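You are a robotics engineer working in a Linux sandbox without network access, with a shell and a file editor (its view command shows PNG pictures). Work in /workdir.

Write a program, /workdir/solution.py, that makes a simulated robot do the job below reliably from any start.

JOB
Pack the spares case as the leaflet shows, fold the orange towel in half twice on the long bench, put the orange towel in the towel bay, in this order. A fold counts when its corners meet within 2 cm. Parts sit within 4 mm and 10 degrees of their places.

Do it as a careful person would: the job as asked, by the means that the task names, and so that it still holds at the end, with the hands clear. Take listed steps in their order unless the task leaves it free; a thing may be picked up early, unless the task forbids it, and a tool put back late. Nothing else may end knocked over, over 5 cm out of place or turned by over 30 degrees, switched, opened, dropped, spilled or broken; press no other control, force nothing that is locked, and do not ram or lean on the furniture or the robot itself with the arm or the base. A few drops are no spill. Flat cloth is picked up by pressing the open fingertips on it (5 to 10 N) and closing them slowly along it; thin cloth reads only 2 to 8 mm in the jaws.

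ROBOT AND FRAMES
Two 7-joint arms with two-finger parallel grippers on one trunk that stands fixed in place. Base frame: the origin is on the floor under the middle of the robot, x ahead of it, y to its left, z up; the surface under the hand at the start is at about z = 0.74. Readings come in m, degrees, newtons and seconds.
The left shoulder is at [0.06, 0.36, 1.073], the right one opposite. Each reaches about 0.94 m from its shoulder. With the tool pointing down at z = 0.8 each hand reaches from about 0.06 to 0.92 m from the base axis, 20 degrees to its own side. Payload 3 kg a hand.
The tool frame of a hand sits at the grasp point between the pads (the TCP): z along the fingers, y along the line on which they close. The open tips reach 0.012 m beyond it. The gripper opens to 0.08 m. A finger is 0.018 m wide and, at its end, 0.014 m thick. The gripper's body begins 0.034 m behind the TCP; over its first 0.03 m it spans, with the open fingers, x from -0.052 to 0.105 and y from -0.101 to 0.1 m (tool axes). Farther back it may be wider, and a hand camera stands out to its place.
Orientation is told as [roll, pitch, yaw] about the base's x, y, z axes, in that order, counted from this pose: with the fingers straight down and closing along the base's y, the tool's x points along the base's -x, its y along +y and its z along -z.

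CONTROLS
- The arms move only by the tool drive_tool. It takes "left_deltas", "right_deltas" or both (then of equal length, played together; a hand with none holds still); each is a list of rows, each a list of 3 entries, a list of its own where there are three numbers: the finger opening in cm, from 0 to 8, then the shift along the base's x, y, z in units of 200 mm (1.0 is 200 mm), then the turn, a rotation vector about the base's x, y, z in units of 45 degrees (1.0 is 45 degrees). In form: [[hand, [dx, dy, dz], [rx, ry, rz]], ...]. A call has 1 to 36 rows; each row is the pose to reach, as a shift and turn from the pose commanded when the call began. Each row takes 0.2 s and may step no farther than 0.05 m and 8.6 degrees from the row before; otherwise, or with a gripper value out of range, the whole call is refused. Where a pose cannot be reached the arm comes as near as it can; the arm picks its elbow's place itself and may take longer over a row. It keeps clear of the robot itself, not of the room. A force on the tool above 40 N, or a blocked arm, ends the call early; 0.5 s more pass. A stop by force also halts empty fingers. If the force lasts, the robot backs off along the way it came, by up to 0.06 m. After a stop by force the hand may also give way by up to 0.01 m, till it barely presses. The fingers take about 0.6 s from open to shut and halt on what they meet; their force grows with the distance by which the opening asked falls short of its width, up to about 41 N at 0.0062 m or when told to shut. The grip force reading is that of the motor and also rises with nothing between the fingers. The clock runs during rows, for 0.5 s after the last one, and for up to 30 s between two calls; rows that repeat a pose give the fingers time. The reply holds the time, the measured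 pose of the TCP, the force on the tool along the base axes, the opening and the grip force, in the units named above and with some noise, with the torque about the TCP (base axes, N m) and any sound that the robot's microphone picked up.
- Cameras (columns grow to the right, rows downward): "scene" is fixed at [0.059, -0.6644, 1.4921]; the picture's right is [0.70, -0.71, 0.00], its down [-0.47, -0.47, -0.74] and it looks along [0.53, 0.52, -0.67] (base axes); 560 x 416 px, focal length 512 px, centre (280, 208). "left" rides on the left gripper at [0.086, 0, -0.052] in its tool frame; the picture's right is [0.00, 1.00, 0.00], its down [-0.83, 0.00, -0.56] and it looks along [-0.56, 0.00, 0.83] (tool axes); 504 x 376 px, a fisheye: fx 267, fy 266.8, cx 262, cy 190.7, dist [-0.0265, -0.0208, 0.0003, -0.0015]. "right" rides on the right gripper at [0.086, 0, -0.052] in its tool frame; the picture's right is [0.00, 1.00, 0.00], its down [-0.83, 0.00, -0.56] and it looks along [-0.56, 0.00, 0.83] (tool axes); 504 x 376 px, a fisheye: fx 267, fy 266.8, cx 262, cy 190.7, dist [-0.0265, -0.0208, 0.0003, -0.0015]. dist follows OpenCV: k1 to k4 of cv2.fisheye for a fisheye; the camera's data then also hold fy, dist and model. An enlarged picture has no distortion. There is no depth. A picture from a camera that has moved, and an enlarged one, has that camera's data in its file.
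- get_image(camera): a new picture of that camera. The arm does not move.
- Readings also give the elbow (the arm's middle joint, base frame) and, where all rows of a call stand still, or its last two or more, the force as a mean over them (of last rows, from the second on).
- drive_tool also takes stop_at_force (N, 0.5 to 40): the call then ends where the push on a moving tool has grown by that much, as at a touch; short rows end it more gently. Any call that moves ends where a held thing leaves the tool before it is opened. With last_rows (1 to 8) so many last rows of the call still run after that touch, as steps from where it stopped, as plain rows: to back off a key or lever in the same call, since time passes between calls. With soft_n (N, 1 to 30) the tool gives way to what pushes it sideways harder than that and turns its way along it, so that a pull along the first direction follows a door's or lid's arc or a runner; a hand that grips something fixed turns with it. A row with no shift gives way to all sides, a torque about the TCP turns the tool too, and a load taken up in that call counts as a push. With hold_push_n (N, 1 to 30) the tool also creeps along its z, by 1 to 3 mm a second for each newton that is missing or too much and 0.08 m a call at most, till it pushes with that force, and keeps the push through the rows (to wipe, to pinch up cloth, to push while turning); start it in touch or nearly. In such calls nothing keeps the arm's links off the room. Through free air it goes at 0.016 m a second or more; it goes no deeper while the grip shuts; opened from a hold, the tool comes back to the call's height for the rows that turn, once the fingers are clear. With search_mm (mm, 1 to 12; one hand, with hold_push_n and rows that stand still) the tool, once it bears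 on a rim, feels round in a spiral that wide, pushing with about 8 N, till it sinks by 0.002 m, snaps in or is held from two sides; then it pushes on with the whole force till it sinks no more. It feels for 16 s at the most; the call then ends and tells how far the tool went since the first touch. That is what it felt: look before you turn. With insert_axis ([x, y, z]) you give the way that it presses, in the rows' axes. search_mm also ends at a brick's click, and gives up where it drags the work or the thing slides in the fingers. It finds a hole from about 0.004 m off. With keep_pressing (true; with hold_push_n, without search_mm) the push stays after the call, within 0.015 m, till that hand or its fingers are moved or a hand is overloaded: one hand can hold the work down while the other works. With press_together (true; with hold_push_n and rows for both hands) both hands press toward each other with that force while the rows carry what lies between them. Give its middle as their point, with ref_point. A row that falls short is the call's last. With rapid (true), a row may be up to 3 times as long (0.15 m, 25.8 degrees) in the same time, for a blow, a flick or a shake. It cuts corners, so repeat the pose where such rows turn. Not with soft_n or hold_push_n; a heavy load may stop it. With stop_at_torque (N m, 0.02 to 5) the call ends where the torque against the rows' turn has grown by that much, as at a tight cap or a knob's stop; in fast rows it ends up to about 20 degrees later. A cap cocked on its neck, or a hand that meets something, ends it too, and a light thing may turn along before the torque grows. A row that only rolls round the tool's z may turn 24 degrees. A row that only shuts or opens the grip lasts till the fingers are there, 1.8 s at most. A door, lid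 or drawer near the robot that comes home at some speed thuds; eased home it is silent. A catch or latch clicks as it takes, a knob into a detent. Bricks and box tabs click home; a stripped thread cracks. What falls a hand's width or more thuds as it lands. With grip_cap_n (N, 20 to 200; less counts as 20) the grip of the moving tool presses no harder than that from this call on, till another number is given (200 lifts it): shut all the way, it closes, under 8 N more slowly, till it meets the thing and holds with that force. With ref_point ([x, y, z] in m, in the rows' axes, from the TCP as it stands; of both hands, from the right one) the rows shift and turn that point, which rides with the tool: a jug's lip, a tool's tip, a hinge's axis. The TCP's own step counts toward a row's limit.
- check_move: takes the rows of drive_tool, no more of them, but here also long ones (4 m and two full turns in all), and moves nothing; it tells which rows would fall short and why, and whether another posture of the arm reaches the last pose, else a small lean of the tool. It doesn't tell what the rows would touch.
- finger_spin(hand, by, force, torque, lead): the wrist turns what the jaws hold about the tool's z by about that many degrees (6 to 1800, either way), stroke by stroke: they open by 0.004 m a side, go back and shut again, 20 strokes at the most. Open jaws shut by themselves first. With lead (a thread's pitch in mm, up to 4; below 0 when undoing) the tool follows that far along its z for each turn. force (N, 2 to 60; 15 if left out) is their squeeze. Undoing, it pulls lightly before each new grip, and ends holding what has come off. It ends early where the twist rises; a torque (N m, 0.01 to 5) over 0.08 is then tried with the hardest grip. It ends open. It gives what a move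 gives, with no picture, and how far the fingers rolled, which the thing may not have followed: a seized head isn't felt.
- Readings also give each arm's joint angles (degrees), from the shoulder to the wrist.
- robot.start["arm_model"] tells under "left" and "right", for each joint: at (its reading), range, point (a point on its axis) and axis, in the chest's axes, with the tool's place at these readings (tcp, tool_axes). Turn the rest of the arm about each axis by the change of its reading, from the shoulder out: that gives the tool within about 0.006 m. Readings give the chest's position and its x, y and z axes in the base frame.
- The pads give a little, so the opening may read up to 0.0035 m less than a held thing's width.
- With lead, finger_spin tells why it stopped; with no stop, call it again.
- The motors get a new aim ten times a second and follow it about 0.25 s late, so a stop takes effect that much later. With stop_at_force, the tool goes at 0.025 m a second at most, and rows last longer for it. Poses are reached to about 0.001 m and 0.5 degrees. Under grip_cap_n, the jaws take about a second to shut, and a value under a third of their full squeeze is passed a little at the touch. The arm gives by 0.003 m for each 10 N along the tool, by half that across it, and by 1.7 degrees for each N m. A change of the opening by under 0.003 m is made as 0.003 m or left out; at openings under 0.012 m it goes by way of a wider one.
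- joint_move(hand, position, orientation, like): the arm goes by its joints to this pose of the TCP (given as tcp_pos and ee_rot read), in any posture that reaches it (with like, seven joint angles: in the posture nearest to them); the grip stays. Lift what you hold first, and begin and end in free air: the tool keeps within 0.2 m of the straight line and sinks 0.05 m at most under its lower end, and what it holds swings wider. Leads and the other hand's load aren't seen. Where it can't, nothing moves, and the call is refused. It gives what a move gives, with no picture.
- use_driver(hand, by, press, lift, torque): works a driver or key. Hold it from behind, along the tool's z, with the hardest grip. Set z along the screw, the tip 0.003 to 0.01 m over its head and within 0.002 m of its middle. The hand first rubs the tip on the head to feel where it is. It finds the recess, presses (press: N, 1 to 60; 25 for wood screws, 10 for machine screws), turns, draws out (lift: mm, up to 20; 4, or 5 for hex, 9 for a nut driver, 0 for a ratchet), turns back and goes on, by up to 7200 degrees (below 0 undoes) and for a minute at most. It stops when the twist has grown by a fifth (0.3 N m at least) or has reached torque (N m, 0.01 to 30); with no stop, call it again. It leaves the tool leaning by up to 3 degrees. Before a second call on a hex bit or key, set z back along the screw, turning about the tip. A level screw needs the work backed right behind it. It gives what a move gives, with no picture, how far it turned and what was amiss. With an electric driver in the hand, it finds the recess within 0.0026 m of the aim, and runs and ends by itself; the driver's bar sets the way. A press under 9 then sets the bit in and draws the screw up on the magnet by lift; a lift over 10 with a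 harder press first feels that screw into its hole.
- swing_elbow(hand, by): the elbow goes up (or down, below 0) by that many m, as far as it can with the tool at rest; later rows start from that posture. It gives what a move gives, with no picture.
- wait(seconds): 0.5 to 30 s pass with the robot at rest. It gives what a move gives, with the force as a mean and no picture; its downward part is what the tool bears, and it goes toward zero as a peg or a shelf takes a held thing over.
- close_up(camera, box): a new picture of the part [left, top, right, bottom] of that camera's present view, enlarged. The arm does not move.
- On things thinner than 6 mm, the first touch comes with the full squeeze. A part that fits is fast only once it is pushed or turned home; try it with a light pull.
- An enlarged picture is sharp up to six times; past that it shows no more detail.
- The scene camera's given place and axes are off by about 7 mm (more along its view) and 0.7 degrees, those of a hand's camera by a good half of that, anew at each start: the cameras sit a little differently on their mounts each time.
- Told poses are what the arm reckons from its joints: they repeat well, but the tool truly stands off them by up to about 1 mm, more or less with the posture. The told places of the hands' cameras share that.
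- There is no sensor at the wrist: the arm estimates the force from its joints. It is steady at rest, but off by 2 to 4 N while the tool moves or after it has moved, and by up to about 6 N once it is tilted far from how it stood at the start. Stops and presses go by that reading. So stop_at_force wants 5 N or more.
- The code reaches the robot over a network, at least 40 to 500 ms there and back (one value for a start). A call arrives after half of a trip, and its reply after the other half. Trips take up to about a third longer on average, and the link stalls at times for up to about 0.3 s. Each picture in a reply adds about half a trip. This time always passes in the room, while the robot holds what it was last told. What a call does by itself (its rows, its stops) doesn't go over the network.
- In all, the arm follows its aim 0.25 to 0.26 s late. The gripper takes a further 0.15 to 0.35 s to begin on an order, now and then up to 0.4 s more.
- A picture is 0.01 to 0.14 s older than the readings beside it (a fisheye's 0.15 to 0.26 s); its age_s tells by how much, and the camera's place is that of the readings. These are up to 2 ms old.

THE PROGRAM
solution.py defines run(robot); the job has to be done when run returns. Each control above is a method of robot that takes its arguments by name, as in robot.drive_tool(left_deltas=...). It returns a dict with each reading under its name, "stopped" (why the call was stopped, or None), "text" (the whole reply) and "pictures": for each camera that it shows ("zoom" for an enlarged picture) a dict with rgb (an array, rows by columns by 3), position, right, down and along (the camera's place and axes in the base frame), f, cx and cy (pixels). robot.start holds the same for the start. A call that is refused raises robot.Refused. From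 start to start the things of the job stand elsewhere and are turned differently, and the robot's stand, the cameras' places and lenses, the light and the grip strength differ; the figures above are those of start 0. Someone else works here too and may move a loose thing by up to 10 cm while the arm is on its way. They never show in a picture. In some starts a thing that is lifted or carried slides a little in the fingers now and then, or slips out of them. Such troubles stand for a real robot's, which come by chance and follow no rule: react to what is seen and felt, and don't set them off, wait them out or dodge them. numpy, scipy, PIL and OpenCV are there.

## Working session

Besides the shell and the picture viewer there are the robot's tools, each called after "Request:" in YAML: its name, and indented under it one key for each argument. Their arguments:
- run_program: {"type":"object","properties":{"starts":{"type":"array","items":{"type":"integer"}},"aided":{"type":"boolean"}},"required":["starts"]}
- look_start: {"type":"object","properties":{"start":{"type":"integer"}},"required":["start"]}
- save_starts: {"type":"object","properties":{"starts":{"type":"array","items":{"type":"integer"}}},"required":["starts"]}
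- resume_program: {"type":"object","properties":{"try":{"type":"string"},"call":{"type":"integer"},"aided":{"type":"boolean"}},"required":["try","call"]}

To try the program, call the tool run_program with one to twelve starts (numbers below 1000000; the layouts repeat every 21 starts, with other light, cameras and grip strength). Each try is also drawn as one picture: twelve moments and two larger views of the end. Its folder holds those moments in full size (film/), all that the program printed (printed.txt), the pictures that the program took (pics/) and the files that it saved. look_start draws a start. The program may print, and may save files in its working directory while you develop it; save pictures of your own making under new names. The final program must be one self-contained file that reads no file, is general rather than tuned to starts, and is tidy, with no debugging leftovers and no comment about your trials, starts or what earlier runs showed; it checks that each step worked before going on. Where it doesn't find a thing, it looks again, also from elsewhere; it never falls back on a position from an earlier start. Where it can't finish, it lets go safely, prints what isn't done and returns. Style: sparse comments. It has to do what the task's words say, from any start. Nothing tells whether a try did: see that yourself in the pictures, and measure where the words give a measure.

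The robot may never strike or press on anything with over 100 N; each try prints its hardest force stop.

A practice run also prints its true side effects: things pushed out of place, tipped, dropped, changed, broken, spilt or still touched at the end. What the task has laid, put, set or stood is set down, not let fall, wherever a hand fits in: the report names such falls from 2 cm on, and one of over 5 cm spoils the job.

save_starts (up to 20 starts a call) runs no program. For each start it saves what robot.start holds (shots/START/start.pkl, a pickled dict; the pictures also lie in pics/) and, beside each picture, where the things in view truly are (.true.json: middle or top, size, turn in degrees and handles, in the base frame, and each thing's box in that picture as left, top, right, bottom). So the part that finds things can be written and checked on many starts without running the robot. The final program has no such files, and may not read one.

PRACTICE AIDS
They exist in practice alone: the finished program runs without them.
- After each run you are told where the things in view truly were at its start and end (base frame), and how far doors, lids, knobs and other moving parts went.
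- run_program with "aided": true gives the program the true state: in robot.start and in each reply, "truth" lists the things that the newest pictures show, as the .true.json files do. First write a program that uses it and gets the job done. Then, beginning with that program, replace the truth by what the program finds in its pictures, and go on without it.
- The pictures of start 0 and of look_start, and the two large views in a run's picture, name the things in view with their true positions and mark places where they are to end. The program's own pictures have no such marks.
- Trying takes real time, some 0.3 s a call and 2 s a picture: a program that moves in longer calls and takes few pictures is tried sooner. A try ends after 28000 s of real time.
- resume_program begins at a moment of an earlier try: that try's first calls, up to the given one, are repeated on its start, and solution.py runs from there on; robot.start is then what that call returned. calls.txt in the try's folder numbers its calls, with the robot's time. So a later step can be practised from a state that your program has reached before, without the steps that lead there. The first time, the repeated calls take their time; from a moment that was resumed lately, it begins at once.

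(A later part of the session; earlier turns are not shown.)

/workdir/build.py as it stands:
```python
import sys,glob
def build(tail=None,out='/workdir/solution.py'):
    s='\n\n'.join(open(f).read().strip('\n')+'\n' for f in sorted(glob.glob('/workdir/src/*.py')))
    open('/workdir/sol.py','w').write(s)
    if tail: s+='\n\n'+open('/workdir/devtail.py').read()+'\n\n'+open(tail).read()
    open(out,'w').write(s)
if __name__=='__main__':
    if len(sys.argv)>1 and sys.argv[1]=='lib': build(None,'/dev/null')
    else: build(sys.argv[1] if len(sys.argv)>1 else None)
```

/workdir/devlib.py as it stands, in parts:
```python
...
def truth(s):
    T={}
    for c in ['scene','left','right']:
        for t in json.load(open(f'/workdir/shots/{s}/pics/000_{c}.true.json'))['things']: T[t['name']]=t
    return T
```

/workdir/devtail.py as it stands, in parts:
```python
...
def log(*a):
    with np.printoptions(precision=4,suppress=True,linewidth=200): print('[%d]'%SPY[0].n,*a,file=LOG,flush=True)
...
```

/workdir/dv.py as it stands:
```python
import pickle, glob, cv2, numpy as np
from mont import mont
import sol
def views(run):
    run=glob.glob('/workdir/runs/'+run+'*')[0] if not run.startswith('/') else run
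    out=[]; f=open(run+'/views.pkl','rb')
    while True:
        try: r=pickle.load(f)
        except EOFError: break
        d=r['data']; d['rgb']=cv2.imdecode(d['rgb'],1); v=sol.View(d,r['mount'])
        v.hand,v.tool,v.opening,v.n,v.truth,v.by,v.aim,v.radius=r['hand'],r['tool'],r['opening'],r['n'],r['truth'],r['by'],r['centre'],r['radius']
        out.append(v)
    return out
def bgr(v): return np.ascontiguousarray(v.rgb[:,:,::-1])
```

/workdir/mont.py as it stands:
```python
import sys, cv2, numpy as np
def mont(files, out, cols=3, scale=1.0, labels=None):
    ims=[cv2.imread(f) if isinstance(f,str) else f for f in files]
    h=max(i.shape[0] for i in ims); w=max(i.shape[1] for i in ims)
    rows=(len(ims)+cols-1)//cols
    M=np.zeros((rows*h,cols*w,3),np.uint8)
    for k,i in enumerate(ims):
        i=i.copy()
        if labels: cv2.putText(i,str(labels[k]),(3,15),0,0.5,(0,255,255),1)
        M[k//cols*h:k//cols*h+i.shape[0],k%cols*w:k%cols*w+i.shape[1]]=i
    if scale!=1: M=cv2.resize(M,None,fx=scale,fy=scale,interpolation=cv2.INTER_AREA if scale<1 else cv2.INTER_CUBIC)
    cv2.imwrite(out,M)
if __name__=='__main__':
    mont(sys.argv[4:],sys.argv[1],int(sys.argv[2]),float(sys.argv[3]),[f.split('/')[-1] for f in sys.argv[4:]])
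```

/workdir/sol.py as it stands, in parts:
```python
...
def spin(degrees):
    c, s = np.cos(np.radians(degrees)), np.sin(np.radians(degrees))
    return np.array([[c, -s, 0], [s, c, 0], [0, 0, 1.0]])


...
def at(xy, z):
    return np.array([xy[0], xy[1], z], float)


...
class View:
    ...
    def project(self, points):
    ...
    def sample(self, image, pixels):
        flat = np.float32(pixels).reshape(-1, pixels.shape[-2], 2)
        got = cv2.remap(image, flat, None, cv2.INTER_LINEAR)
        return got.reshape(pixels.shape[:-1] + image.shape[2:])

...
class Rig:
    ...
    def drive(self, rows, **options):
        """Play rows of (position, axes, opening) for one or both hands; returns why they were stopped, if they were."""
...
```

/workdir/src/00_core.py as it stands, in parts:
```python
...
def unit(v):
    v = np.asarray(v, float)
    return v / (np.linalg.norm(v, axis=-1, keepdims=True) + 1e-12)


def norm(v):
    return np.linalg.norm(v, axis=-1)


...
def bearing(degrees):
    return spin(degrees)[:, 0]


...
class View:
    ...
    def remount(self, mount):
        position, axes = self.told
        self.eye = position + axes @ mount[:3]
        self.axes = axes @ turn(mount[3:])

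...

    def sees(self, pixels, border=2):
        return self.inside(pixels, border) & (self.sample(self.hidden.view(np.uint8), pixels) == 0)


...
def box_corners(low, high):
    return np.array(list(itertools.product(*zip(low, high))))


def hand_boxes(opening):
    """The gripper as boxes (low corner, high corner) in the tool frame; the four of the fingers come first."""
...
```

View /workdir/tmp/a.png

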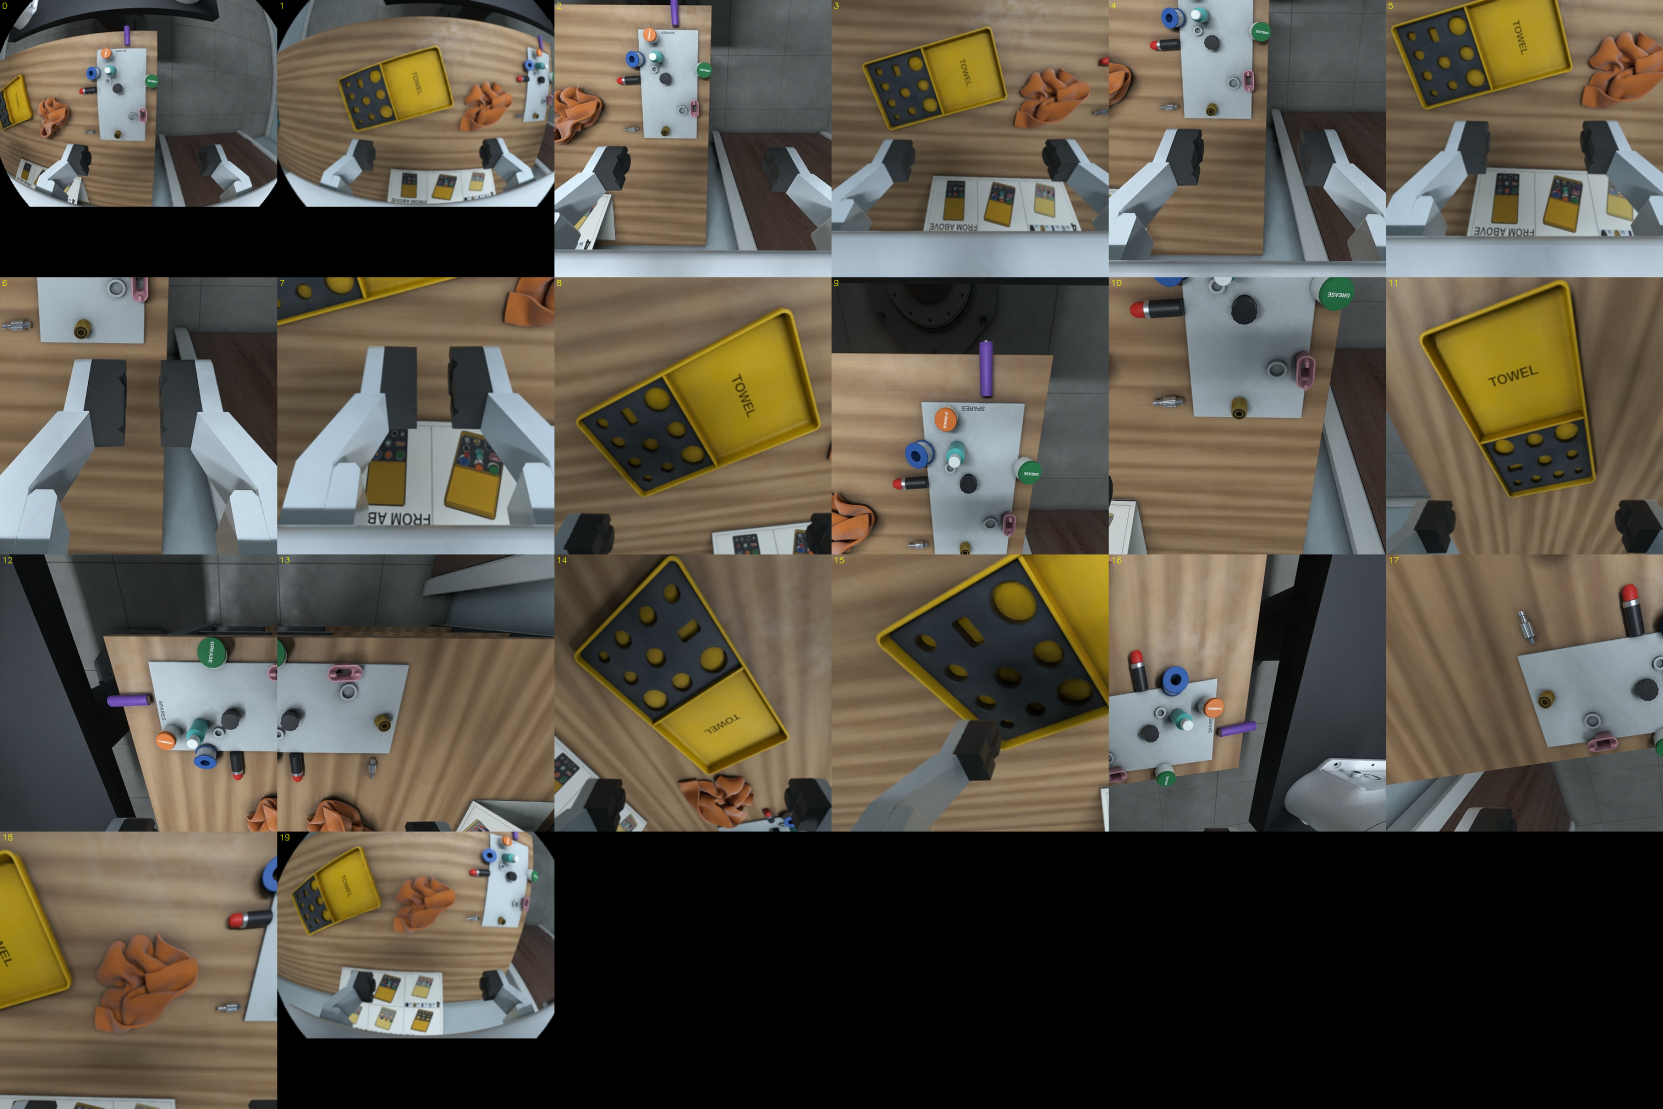

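```bash
cd /workdir
cat > tmp/v.py <<'E'
import sys; sys.path.insert(0,'/workdir')
from dv import *; from sol import *
ims=[]
for s,k in ((4,8),(4,11),(1,8)):
    V=views(f'010_start{s}'); V=views(f'/workdir/runs/010_start{s}'); v=V[k]; c=v.truth['yellow spares case']
    gx,gy=np.meshgrid(np.arange(-.11,.11,.0004),np.arange(.02,-.19,-.0004))
    P=np.stack([gx,gy,0*gx],-1)@spin(c['yaw']).T+at(c['centre'],.757)
    im=v.sample(bgr(v),v.project(P)); im=cv2.convertScaleAbs(im,alpha=1.5)
    for k in range(25,550,50): im[::5,k]=(0,0,255)
    for k in range(0,525,50): im[k,::5]=(0,0,255)
    ims.append(im)
mont(ims,'tmp/a.png',3,1)
E
python3 tmp/v.py
```

```text
(no output)
```

View /workdir/tmp/a.png

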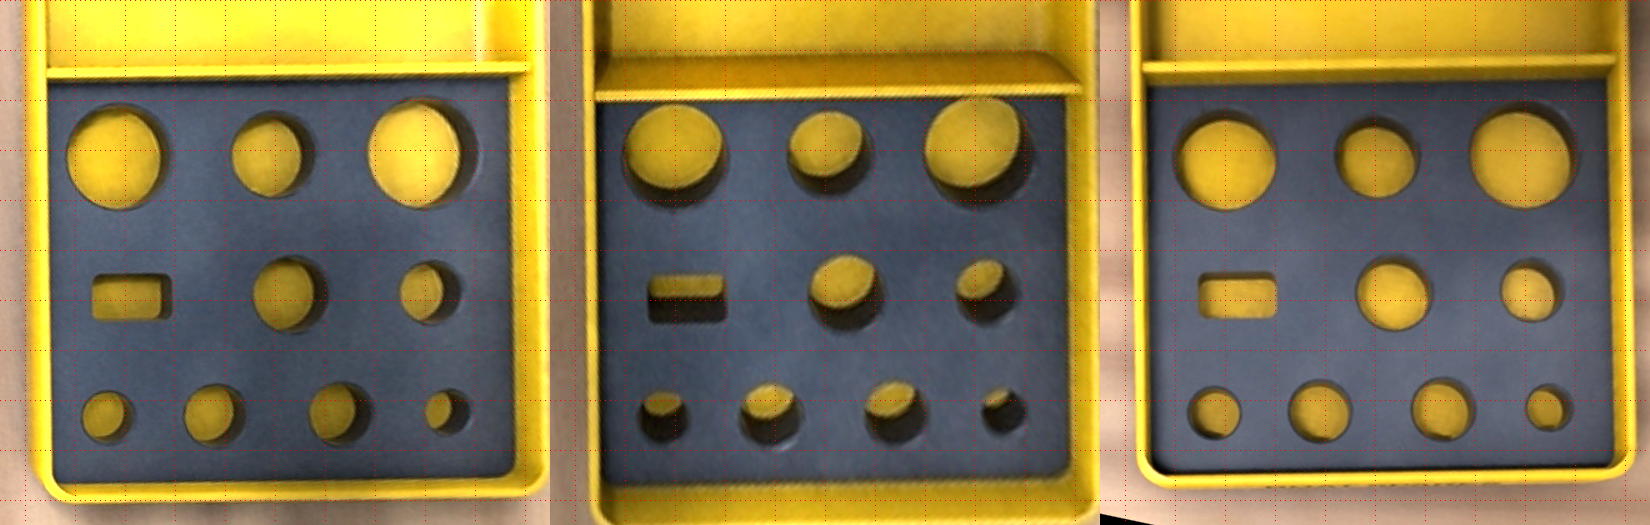

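```bash
cd /workdir; cat > src/10_edges.py <<'E'
# ---------------------------------------------------------------- fitting outlines to edges

def find_edges(view, image, pixels, normals, reach, signed):
    """For outline points: how far along its normal the nearest strong edge lies (px), and how clear it is (0 to 1)."""
    step = max(reach / 8, 0.7)
    offsets = np.arange(-9, 10) * step
    sideways = normals[:, ::-1] * [1, -1]
    spots = pixels[:, None] + offsets[:, None] * normals[:, None]
    profile = sum(view.sample(image, spots + k * step * sideways[:, None]) for k in (-1, 0, 1)) / 3
    change = profile[:, 2:] - profile[:, :-2]
    if signed:
        strength = np.maximum(change, 0)
    else:
        strength = norm(change) / (0.12 + 0.5 * (profile[:, 2:] + profile[:, :-2]).mean(-1))
    strength = strength * view.sees(spots)[:, 1:-1]
    rank = strength ** 0.7 * np.exp(-0.5 * (offsets[1:-1] / (7 * step)) ** 2)
    peak = (strength[:, 1:-1] >= strength[:, :-2]) & (strength[:, 1:-1] >= strength[:, 2:])
    best = (rank[:, 1:-1] * peak).argmax(1) + 1
    rows = np.arange(len(best))
    before, top, after = (strength[rows, best + k] for k in (-1, 0, 1))
    shift = np.clip(0.5 * (before - after) / np.minimum(before - 2 * top + after, -1e-6), -0.5, 0.5)
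    clear = np.clip((top - 0.02) / (0.06 if signed else 0.16), 0, 1) * peak[rows, best - 1]
    return offsets[best + 1] + shift * step, clear


def snap(x, views, outline, project, reaches, prior, feature=None):
    """Refine parameters until a model's outline lies on the pictures' edges.

    outline(x, view) gives model points and their tangents, project(x, view, points) their pixels, and prior(x)
    residuals in standard deviations. Reaches are in m. Also returns, per view, the share of the outline
    that found its edge and the number of points in sight.
    """
    x = np.array(x, float)
    support = []
    for reach in reaches:
        matches = []
        for view in views:
            points, tangents, distance = outline(x, view)
            pixels = project(x, view, points)
            seen = view.sees(pixels, 4) if len(pixels) else np.zeros(0, bool)
            if seen.sum() < 4:
                continue
            points, pixels = points[seen], pixels[seen]
            normals = unit(project(x, view, points + 1e-4 * tangents[seen]) - pixels)[:, ::-1] * [1, -1]
            scale = view.focal[0] / distance
            image = feature(view) if feature else view.colour()
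            gap, clear = find_edges(view, image, pixels, normals, reach * scale, feature is not None)
            matches.append((view, points, normals, np.sum(pixels * normals, 1) + gap, clear,
                            max(reach * scale / 3, 1.0), max(0.0007 * scale, 1.3)))
        if not matches:
            return x, []

        def residuals(x):
            return np.concatenate([(np.sum(project(x, view, points) * normals, 1) - goal) / soft
                                   for view, points, normals, goal, _, soft, _ in matches])

        clear = np.concatenate([match[4] for match in matches])
        for _ in range(3):
            r, p = residuals(x), prior(x)
            steps = np.eye(len(x)) * 1e-5
            J = np.array([residuals(x + e) - r for e in steps]).T / 1e-5
            P = np.array([prior(x + e) - p for e in steps]).T / 1e-5
            w = 0.3 * clear / (1 + r ** 2) ** 1.5
            x -= np.linalg.solve(J.T @ (J * w[:, None]) + P.T @ P + 1e-3 * np.eye(len(x)), J.T @ (w * r) + P.T @ p)
        support = [(np.mean(clear * (np.abs(np.sum(project(x, view, points) * normals, 1) - goal) < near)), len(goal))
                   for view, points, normals, goal, clear, _, near in matches]
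    return x, support


def mean_support(support):
    return sum(share * count for share, count in support) / max(sum(count for _, count in support), 1)


def rounded_box(half_x, half_y, radius, spacing):
    """Points and tangents, anticlockwise, round a rectangle with rounded corners."""
    points, tangents = [], []
    for k, corner in enumerate(np.array([[1, 1], [-1, 1], [-1, -1], [1, -1]]) * [half_x - radius, half_y - radius]):
        count = max(int(1.57 * radius / spacing), 2)
        t = (k + (np.arange(count) + 0.5) / count) * np.pi / 2
        points += list(corner + radius * np.c_[np.cos(t), np.sin(t)])
        tangents += list(np.c_[-np.sin(t), np.cos(t)])
        out, along = bearing(90 * k + 90)[:2], bearing(90 * k + 180)[:2]
        length = 2 * ((half_y if k % 2 else half_x) - radius)
        count = int(length / spacing)
        points += [corner + radius * out + along * length * (i + 0.5) / count for i in range(count)]
        tangents += [along] * count
    return np.pad(points, ((0, 0), (0, 1))), np.pad(tangents, ((0, 0), (0, 1)))
E
python3 - <<'E'
s=open('/workdir/src/00_core.py').read()
s=s.replace('''    def sees(self''','''    def colour(self):
        if "colour" not in self.maps:
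            self.maps["colour"] = cv2.GaussianBlur(np.float32(self.rgb), (0, 0), 0.8) / 255
        return self.maps["colour"]

    def sees(self''')
open('/workdir/src/00_core.py','w').write(s)
E
python3 build.py lib
cat > tmp/casefit.py <<'E'
import sys; sys.path.insert(0,'/workdir')
from dv import *; from sol import *
np.set_printoptions(precision=4,suppress=True,linewidth=200)
def yellow(v):
    c=v.colour(); return np.ascontiguousarray(c[...,:2].mean(-1)-c[...,2])
# geometry: pockets (x,y,r)*10, mouth hy, foam z, floor z, inner hx, inner y0, divider y, rim z
G=np.array([[-.065,-.042,.021],[-.002,-.042,.017],[.058,-.042,.0225],[-.059,-.098,.016],[.004,-.098,.0153],[.061,-.098,.0128],[-.069,-.146,.0108],[-.026,-.146,.0125],[.024,-.146,.0127],[.067,-.146,.0096]]).ravel()
G=np.r_[G,.0095,.757,.745,.093,-.171,-.010,.770]
def hide(v):
    p,R=v.tool; m=np.zeros(v.shape,np.uint8)
    for lo,hi in hand_boxes(v.opening)[:5]:
        uv=v.project(box_corners(lo-.004,hi+.004)@R.T+p); cv2.fillConvexPoly(m,cv2.convexHull(np.int32(uv.clip(-9e3,9e3))),1)
    v.hidden=m>0
def geom(g):
    P=[];T=[];K=[]
    for i in range(10):
        x,y,r=g[3*i:3*i+3]; r0=G0[3*i+2]
        p,t=rounded_box(r0,G0[30],.003,.002) if i==3 else rounded_box(r0,r0,r0,.002)
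        p=p*[r/r0,g[30]/G0[30] if i==3 else r/r0,1]+[x,y,0]
        for k,z in enumerate((g[31],g[32])): P.append(p+[0,0,z]); T.append(t); K+=[(i,k)]*len(p)
    p,t=rounded_box(.093,.0805,.008,.004); ok=(np.abs(t).max(1)>.999); p,t=p[ok],t[ok]
    p=p*[g[33]/.093,(g[35]-g[34])/.161,1]+[0,(g[35]+g[34])/2,0]
    for k,z in ((1,g[31]),(0,g[36])): P.append(p+[0,0,z]); T.append(-t); K+=[(10,k)]*len(p)
    return np.vstack(P),np.vstack(T),np.array(K)
G0=G.copy()
S=(4,1,12,10,6,15); D={}
for s in S:
    V=views(f'/workdir/runs/010_start{s}'); c=V[8].truth['yellow spares case']; vs=[V[k] for k in (8,11,14,15)]
    for v in vs: hide(v)
    D[s]=dict(v=vs,x=np.r_[c['centre'][:2],np.radians(c['yaw']),np.zeros(6)],c=c)
def proj(x,v,pts):
    v.remount(x[3:9]); return v.project(pts@spin(np.degrees(x[2])).T+[x[0],x[1],0])
def vis(x,v,g):
    P,T,K=geom(g); v.remount(x[3:9]); eye=(v.eye-[x[0],x[1],0])@spin(np.degrees(x[2])); d=eye-P
    out=T[:,[1,0,2]]*[1,-1,0]; f=np.sum(unit(d*[1,1,0])*out,1)
    ok=np.where(K[:,0]==10,np.where(K[:,1]==0,f<-.1,f>.1),np.where(K[:,1]==0,f>0,f<0))
    for i in range(10):
        m=K[:,0]==i; dz=np.where(K[m,1]==0,g[32]-g[31],g[31]-g[32]); q=P[m]+d[m]*(dz/d[m,2])[:,None]-[g[3*i],g[3*i+1],0]
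        ok[m]&=(norm(q[:,:2])<g[3*i+2]-.001) if i!=3 else (np.abs(q[:,:2])<[g[11]-.001,g[30]-.001]).all(1)
    q=P+d*((.77-P[:,2])/d[:,2])[:,None]; ok&=(K[:,0]==10)|((np.abs(q[:,0])<.091)&(q[:,1]<-.012)&(q[:,1]>-.169))
    return ok,P,T
def prior(x): return np.r_[x[3:6]/.003,x[6:9]/.005]
for it in range(3):
  for s in S:
    d=D[s]
    def outl(x,v):
        ok,P,T=vis(x,v,G); return P[ok],T[ok],.35
    d['x'],sup=snap(d['x'],d['v'],outl,proj,[.008,.006,.004,.003,.002,.0015] if it==0 else [.002,.0015],prior,yellow)
    if it==2: print(s,d['x'][:2]-d['c']['centre'][:2],np.degrees(d['x'][2])-d['c']['yaw'],d['x'][3:6]*1000,np.degrees(d['x'][6:]),np.array(sup)[:,0])
  # joint
  allv=[]
  for k,s in enumerate(S):
    for v in D[s]['v']: v.k=k; allv.append(v)
  X=np.r_[G,np.concatenate([D[s]['x'] for s in S])]; n=len(G); cache={}
  def gm(g):
    key=g.tobytes()
    if key not in cache: cache[key]=geom(g)[0]
    return cache[key]
  def outl(X,v):
    ok,P,T=vis(X[n+9*v.k:][:9],v,X[:n]); return np.c_[np.nonzero(ok)[0],0*P[ok]],np.c_[np.zeros(ok.sum()),T[ok]],.35
  X,sup=snap(X,allv,outl,lambda X,v,p: proj(X[n+9*v.k:][:9],v,gm(X[:n])[p[:,0].astype(int)]+p[:,1:]),[.002],
     lambda X: np.r_[(X[:n]-G0)/.01,(X[32]-.745)/.0001,(X[34]+.171)/.00003,np.concatenate([prior(X[n+9*k:][:9]) for k in range(len(S))])],yellow)
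  G=X[:n]
  for k,s in enumerate(S): D[s]['x']=X[n+9*k:][:9]
print(G[:30].reshape(10,3),G[30:])
pickle.dump({s:D[s]['x'] for s in S},open('tmp/cal.pkl','wb'))
E
time python3 tmp/casefit.py
```

```text
4 [ 0.0004 -0.002 ] 0.6190597015311434 [-2.1793 -0.4617  2.0683] [-0.1286  0.0402  0.2362] [0.8821 0.9844 0.6329 0.7953]
1 [-0.0018  0.0011] 0.3710604876999781 [ 2.2147 -2.9103 -7.6968] [-0.4234 -0.1273  0.5611] [0.8822 0.8699 0.6886 0.8048]
12 [-0.0006 -0.0013] -0.115057576580881 [-5.6565  5.278   1.119 ] [-0.2297 -0.0277 -0.0829] [0.8075 0.8836 0.5889 0.6541]
10 [-0.0002  0.0028] -0.5459896205699408 [-4.1968  1.158   1.0132] [ 0.1562 -0.1406  0.1534] [0.9634 0.7884 0.8146 0.8979]
6 [-0.0003  0.0007] 0.6386820838674794 [ 0.4135  1.3901 -5.2133] [ 0.1439 -0.1168 -0.4013] [0.796  0.8045 0.6996 0.7334]
15 [-0.0005  0.0003] 0.20929511838666315 [-4.4603  0.0499 -3.2154] [ 0.3335 -0.0561 -0.0991] [0.8365 0.6637 0.8895 0.8172]
[[-0.0618 -0.0412  0.0209]
 [-0.0001 -0.0411  0.0169]
 [ 0.0597 -0.0411  0.0222]
 [-0.0579 -0.0971  0.0158]
 [ 0.0059 -0.0969  0.0153]
 [ 0.0617 -0.0969  0.0125]
 [-0.0679 -0.1447  0.0105]
 [-0.0249 -0.1447  0.0126]
 [ 0.0249 -0.1448  0.0126]
 [ 0.0678 -0.1449  0.0092]] [ 0.0095  0.7571  0.745   0.094  -0.171  -0.0109  0.7691]
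real	0m7.847s
user	0m8.640s
sys	0m0.207s
```

```bash
cd /workdir
cat > tmp/v.py <<'E'
import sys; sys.path.insert(0,'/workdir')
from dv import *; from sol import *
cal=pickle.load(open('tmp/cal.pkl','rb')); ims=[]
for s,k in ((10,7),(4,5)):
    v=views(f'/workdir/runs/010_start{s}')[k]; v.remount(cal[s][3:]); p,R=v.tool
    im=cv2.resize((255*(bgr(v)/255)**.6).astype(np.uint8),None,fx=1.6,fy=1.6,interpolation=cv2.INTER_CUBIC); g=v.opening/2
    for sg in (1,-1):
      for x in (-.009,.009):
        for y in (0,.015):
          for z in (.012,-.0065):
            u=(v.project(p+R@[x,sg*(g+y),z])+.5)*1.6-.5; cv2.circle(im,tuple(np.int32(u).tolist()),2,(0,0,255) if x>0 else (0,255,0),-1)
    ims.append(im[100:650])
mont(ims,'tmp/a.png',2,1)
E
python3 tmp/v.py
```

```text
(no output)
```

View /workdir/tmp/a.png

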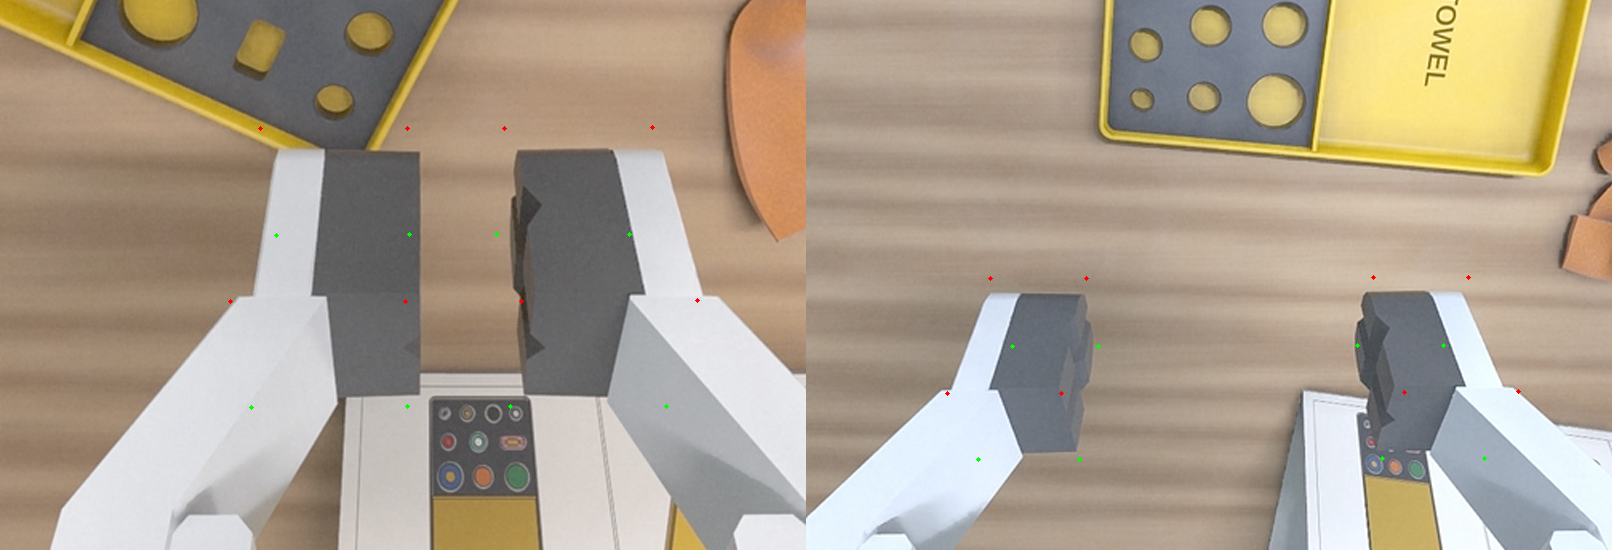

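```bash
cd /workdir; cat > src/15_calibrate.py <<'E'
# ---------------------------------------------------------------- calibrating the hand cameras on the fingers

# Straight edges of a finger as its camera sees them: two ends each, in mm, y outward from the pad's face.
FINGER_EDGES = np.array([
    [[7.5, 2.0, 10.5], [7.5, 13.0, 10.5]],
    [[-8.8, 2.0, -5.8], [-8.8, 9.0, -5.8]],
    [[8.8, 10.0, -4.5], [8.8, 10.0, 7.0]],
    [[8.8, 14.8, -4.5], [8.8, 14.8, 7.0]],
    [[-7.5, 10.0, -5.8], [7.5, 10.0, -5.8]],
    [[9.0, 16.5, -7.5], [10.3, 25.0, -21.0]],
    [[-9.0, 11.0, -7.5], [-10.3, 19.5, -22.5]],
]) / 1000


def finger_outline(view):
    p, R = view.tool
    t = np.linspace(0, 1, 10)[:, None]
    start, run = FINGER_EDGES[:, :1], np.diff(FINGER_EDGES, axis=1)
    points = (start + t * run).reshape(-1, 3) + [0, view.opening / 2, 0]
    tangents = np.repeat(unit(run[:, 0]), len(t), axis=0)
    return np.r_[points, points * [1, -1, 1]] @ R.T + p, np.r_[tangents, tangents * [1, -1, 1]] @ R.T


def fit_mount(views):
    """The error of a camera's told place and axes, and how well the fingers bear it out."""
    shifts = np.array(list(itertools.product(np.arange(-0.012, 0.0121, 0.0012), repeat=3)))
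    score = np.zeros(len(shifts))
    for view in views:
        view.remount(np.zeros(6))
        points, tangents = (a[::3] for a in finger_outline(view))
        normals = unit(view.project(points + 1e-4 * tangents) - view.project(points))[:, ::-1] * [1, -1]
        soft = cv2.GaussianBlur(view.colour(), (0, 0), 2.0)
        pixels = view.project(points - (shifts @ view.axes.T)[:, None])
        a, b = view.sample(soft, pixels + 3 * normals), view.sample(soft, pixels - 3 * normals)
        score += np.minimum(norm(a - b) / (0.12 + 0.5 * (a + b).mean(-1)), 0.6).mean(1)

    def project(x, view, points):
        view.remount(x)
        return view.project(points)

    mount, support = snap(np.r_[shifts[score.argmax()], 0, 0, 0], views,
                          lambda x, view: (*finger_outline(view), 0.105), project,
                          [0.002, 0.0015, 0.001, 0.0007], lambda x: np.r_[x[:3] / 0.004, x[3:] / 0.004])
    return mount, mean_support(support)
E
python3 build.py lib
sed -n '1,/^def prior/p' tmp/casefit.py | sed 's/^G=np.array.*/G=np.array([[-.062,-.041,.021],[0,-.041,.017],[.06,-.041,.0222],[-.058,-.097,.0158],[.006,-.097,.0153],[.062,-.097,.0125],[-.068,-.145,.0105],[-.025,-.145,.0126],[.025,-.145,.0126],[.068,-.145,.0092]]).ravel()/; s/^G=np.r_.*/G=np.r_[G,.0095,.757,.745,.094,-.171,-.011,.7695]/' > tmp/ff.py
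cat >> tmp/ff.py <<'E'
import sol
cal=pickle.load(open('tmp/cal.pkl','rb'))
F={}
for s in S:
    V=views(f'/workdir/runs/010_start{s}')
    for h,ks in (('left',(2,4,6)),('right',(3,5,7))): F[s,h]=[V[k] for k in ks]
def test():
  M={}
  for key,vs in F.items():
    M[key],q=fit_mount(vs); s=key[0]; out=[]
    if key[1]=='right':
      for v in D[s]['v']:
        def outl(x,v):
            ok,P,T=vis(np.r_[x,M[key]],v,G); return P[ok],T[ok],.35
        x,sup=snap(cal[s][:3],[v],outl,lambda x,v,p: proj(np.r_[x,M[key]],v,p),[.006,.004,.003,.002,.0015],lambda x:np.zeros(1),yellow)
        out+=list((x[:2]-D[s]['c']['centre'][:2])*1000)
    print(key,round(q,2),(M[key][:3]*1000).round(1),np.degrees(M[key][3:]).round(2),np.round(out,1))
  return M
M=test()
E0=sol.FINGER_EDGES.copy(); n=E0.size; keys=list(F); allv=[]
for k,key in enumerate(keys):
    for v in F[key]: v.k=k; v.kind=0; allv.append(v)
    if key[1]=='right':
        for v in D[key[0]]['v']: v.k=k; v.kind=1; v.j=S.index(key[0]); allv.append(v)
X=np.r_[E0.ravel(),np.concatenate([M[k] for k in keys]),np.concatenate([cal[s][:3] for s in S])]; m=n+6*len(keys)
def cx(X,v): return np.r_[X[m+3*v.j:][:3],X[n+6*v.k:][:6]]
def outl(X,v):
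    if v.kind: ok,P,T=vis(cx(X,v),v,G); return np.c_[np.zeros(ok.sum()),P[ok]],np.c_[np.zeros(ok.sum()),T[ok]],.35
    sol.FINGER_EDGES=X[:n].reshape(-1,2,3); P,T=finger_outline(v); return np.c_[np.arange(len(P)),0*P],np.c_[np.zeros(len(P)),T],.105
def pr(X,v,p):
    if v.kind: return proj(cx(X,v),v,p[:,1:])
    sol.FINGER_EDGES=X[:n].reshape(-1,2,3); v.remount(X[n+6*v.k:][:6]); return v.project(finger_outline(v)[0][p[:,0].astype(int)]+p[:,1:])
tr=np.array([D[s]['c']['centre'][:2] for s in S])
def pri(X):
    mm=X[n:m].reshape(-1,6); return np.r_[(X[:n]-E0.ravel())/.0004,mm[:,:3].ravel()/.004,mm[:,3:].ravel()/.004,(X[m:].reshape(-1,3)[:,:2]-tr).ravel()/.0005]
X,sup=snap(X,allv,outl,pr,[.0015,.001,.001],pri)
sol.FINGER_EDGES=X[:n].reshape(-1,2,3); print((sol.FINGER_EDGES*1000).round(2).tolist()); print(np.mean([a for a,b in sup]))
test()
E
time python3 tmp/ff.py
```

```text
(4, 'left') 0.68 [ -2.7  -3.1 -10.7] [ 0.02 -0.04  0.07] []
(4, 'right') 0.68 [-1.5 -0.8 -0. ] [0.1  0.14 0.27] [-2.6 -1.4  0.3  0.8 -0.5 -4.6 -1.6 -2. ]
(1, 'left') 0.67 [ 1.1 -2.   0. ] [ 0.06  0.04 -0.08] []
(1, 'right') 0.71 [ 0.1 -3.2 -9.2] [0.01 0.15 0.28] [-5.8  1.9 -2.1  5.1 -2.  -2.7 -4.7  0.6]
(12, 'left') 0.69 [-1.   2.   2.9] [ 0.09 -0.   -0.21] []
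(12, 'right') 0.68 [-4.8  5.9 -1.5] [0.01 0.01 0.14] [-2.4 -0.   1.3 -0.2 -2.  -2.7 -1.5 -0.6]
(10, 'left') 0.66 [3.1 0.7 3.4] [0.12 0.14 0.04] []
(10, 'right') 0.7 [-5.8  0.7 -0.1] [0.1  0.01 0.09] [-0.4  2.6 -0.5  3.2  0.9  2.4 -0.7  2.3]
(6, 'left') 0.67 [-2.6  2.7  8.5] [ 0.15  0.02 -0.15] []
(6, 'right') 0.69 [ 0.8 -0.1 -6.8] [ 0.08 -0.04 -0.12] [-1.6  1.8  0.6  2.7 -2.1 -0.3 -2.   1.8]
(15, 'left') 0.69 [-1.3  2.7 -9.1] [0.02 0.04 0.02] []
(15, 'right') 0.65 [-4.3 -0.7 -5.7] [ 0.11 -0.04 -0.19] [ 0.2  0.3 -0.5  0.8 -1.6  0.8 -1.   1.4]
[[[7.31, 2.0, 10.38], [7.44, 13.0, 10.48]], [[-8.69, 2.0, -5.7], [-8.78, 9.0, -5.81]], [[8.37, 9.4, -4.5], [8.27, 9.43, 7.0]], [[8.53, 14.44, -4.5], [8.53, 14.36, 7.0]], [[-7.34, 8.05, -5.82], [7.64, 8.24, -5.74]], [[8.91, 16.48, -7.52], [10.01, 24.55, -21.28]], [[-9.3, 10.54, -7.76], [-10.3, 19.46, -22.52]]]
0.82771355
(4, 'left') 0.84 [-2.  -2.6 -9.2] [-0.07 -0.32  0.23] []
(4, 'right') 0.82 [-1.4 -0.4  1.4] [-0.02  0.1   0.29] [-1.  -1.   0.9 -0.8 -0.5 -2.9 -0.3 -1.2]
(1, 'left') 0.83 [ 1.3 -1.6  1.4] [-0.07 -0.03  0.04] []
(1, 'right') 0.85 [-0.1 -2.9 -7.7] [-0.15  0.23  0.24] [-3.7  2.  -1.7  3.2 -1.5 -0.8 -2.9  0.6]
(12, 'left') 0.82 [-1.1  2.3  4.3] [-0.07  0.06 -0.22] []
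(12, 'right') 0.83 [-4.6  6.4 -0.1] [-0.05 -0.13  0.17] [-1.4 -0.9  0.4 -1.3 -1.1 -1.5 -0.5 -0.9]
(10, 'left') 0.8 [2.5 1.3 4.6] [ 0.1   0.48 -0.04] []
(10, 'right') 0.84 [-5.4  1.2  1.2] [ 0.04 -0.21  0.16] [ 0.4  1.1 -1.7  2.1  2.2  3.   0.   1.3]
(6, 'left') 0.83 [-2.4  3.2  9.8] [ 0.07  0.01 -0.1 ] []
(6, 'right') 0.83 [ 1.   0.5 -5.5] [ 0.06 -0.19 -0.13] [-0.6  0.8 -0.   1.6 -1.   0.4 -0.9  1.3]
(15, 'left') 0.82 [-1.2  3.2 -7.5] [-0.05  0.02  0.04] []
(15, 'right') 0.8 [-4.3  0.1 -4.4] [ 0.18 -0.03 -0.27] [ 0.7  0.3 -0.5  0.1 -1.4  1.1 -0.3  1.2]
real	0m16.737s
user	0m17.096s
sys	0m0.950s
```

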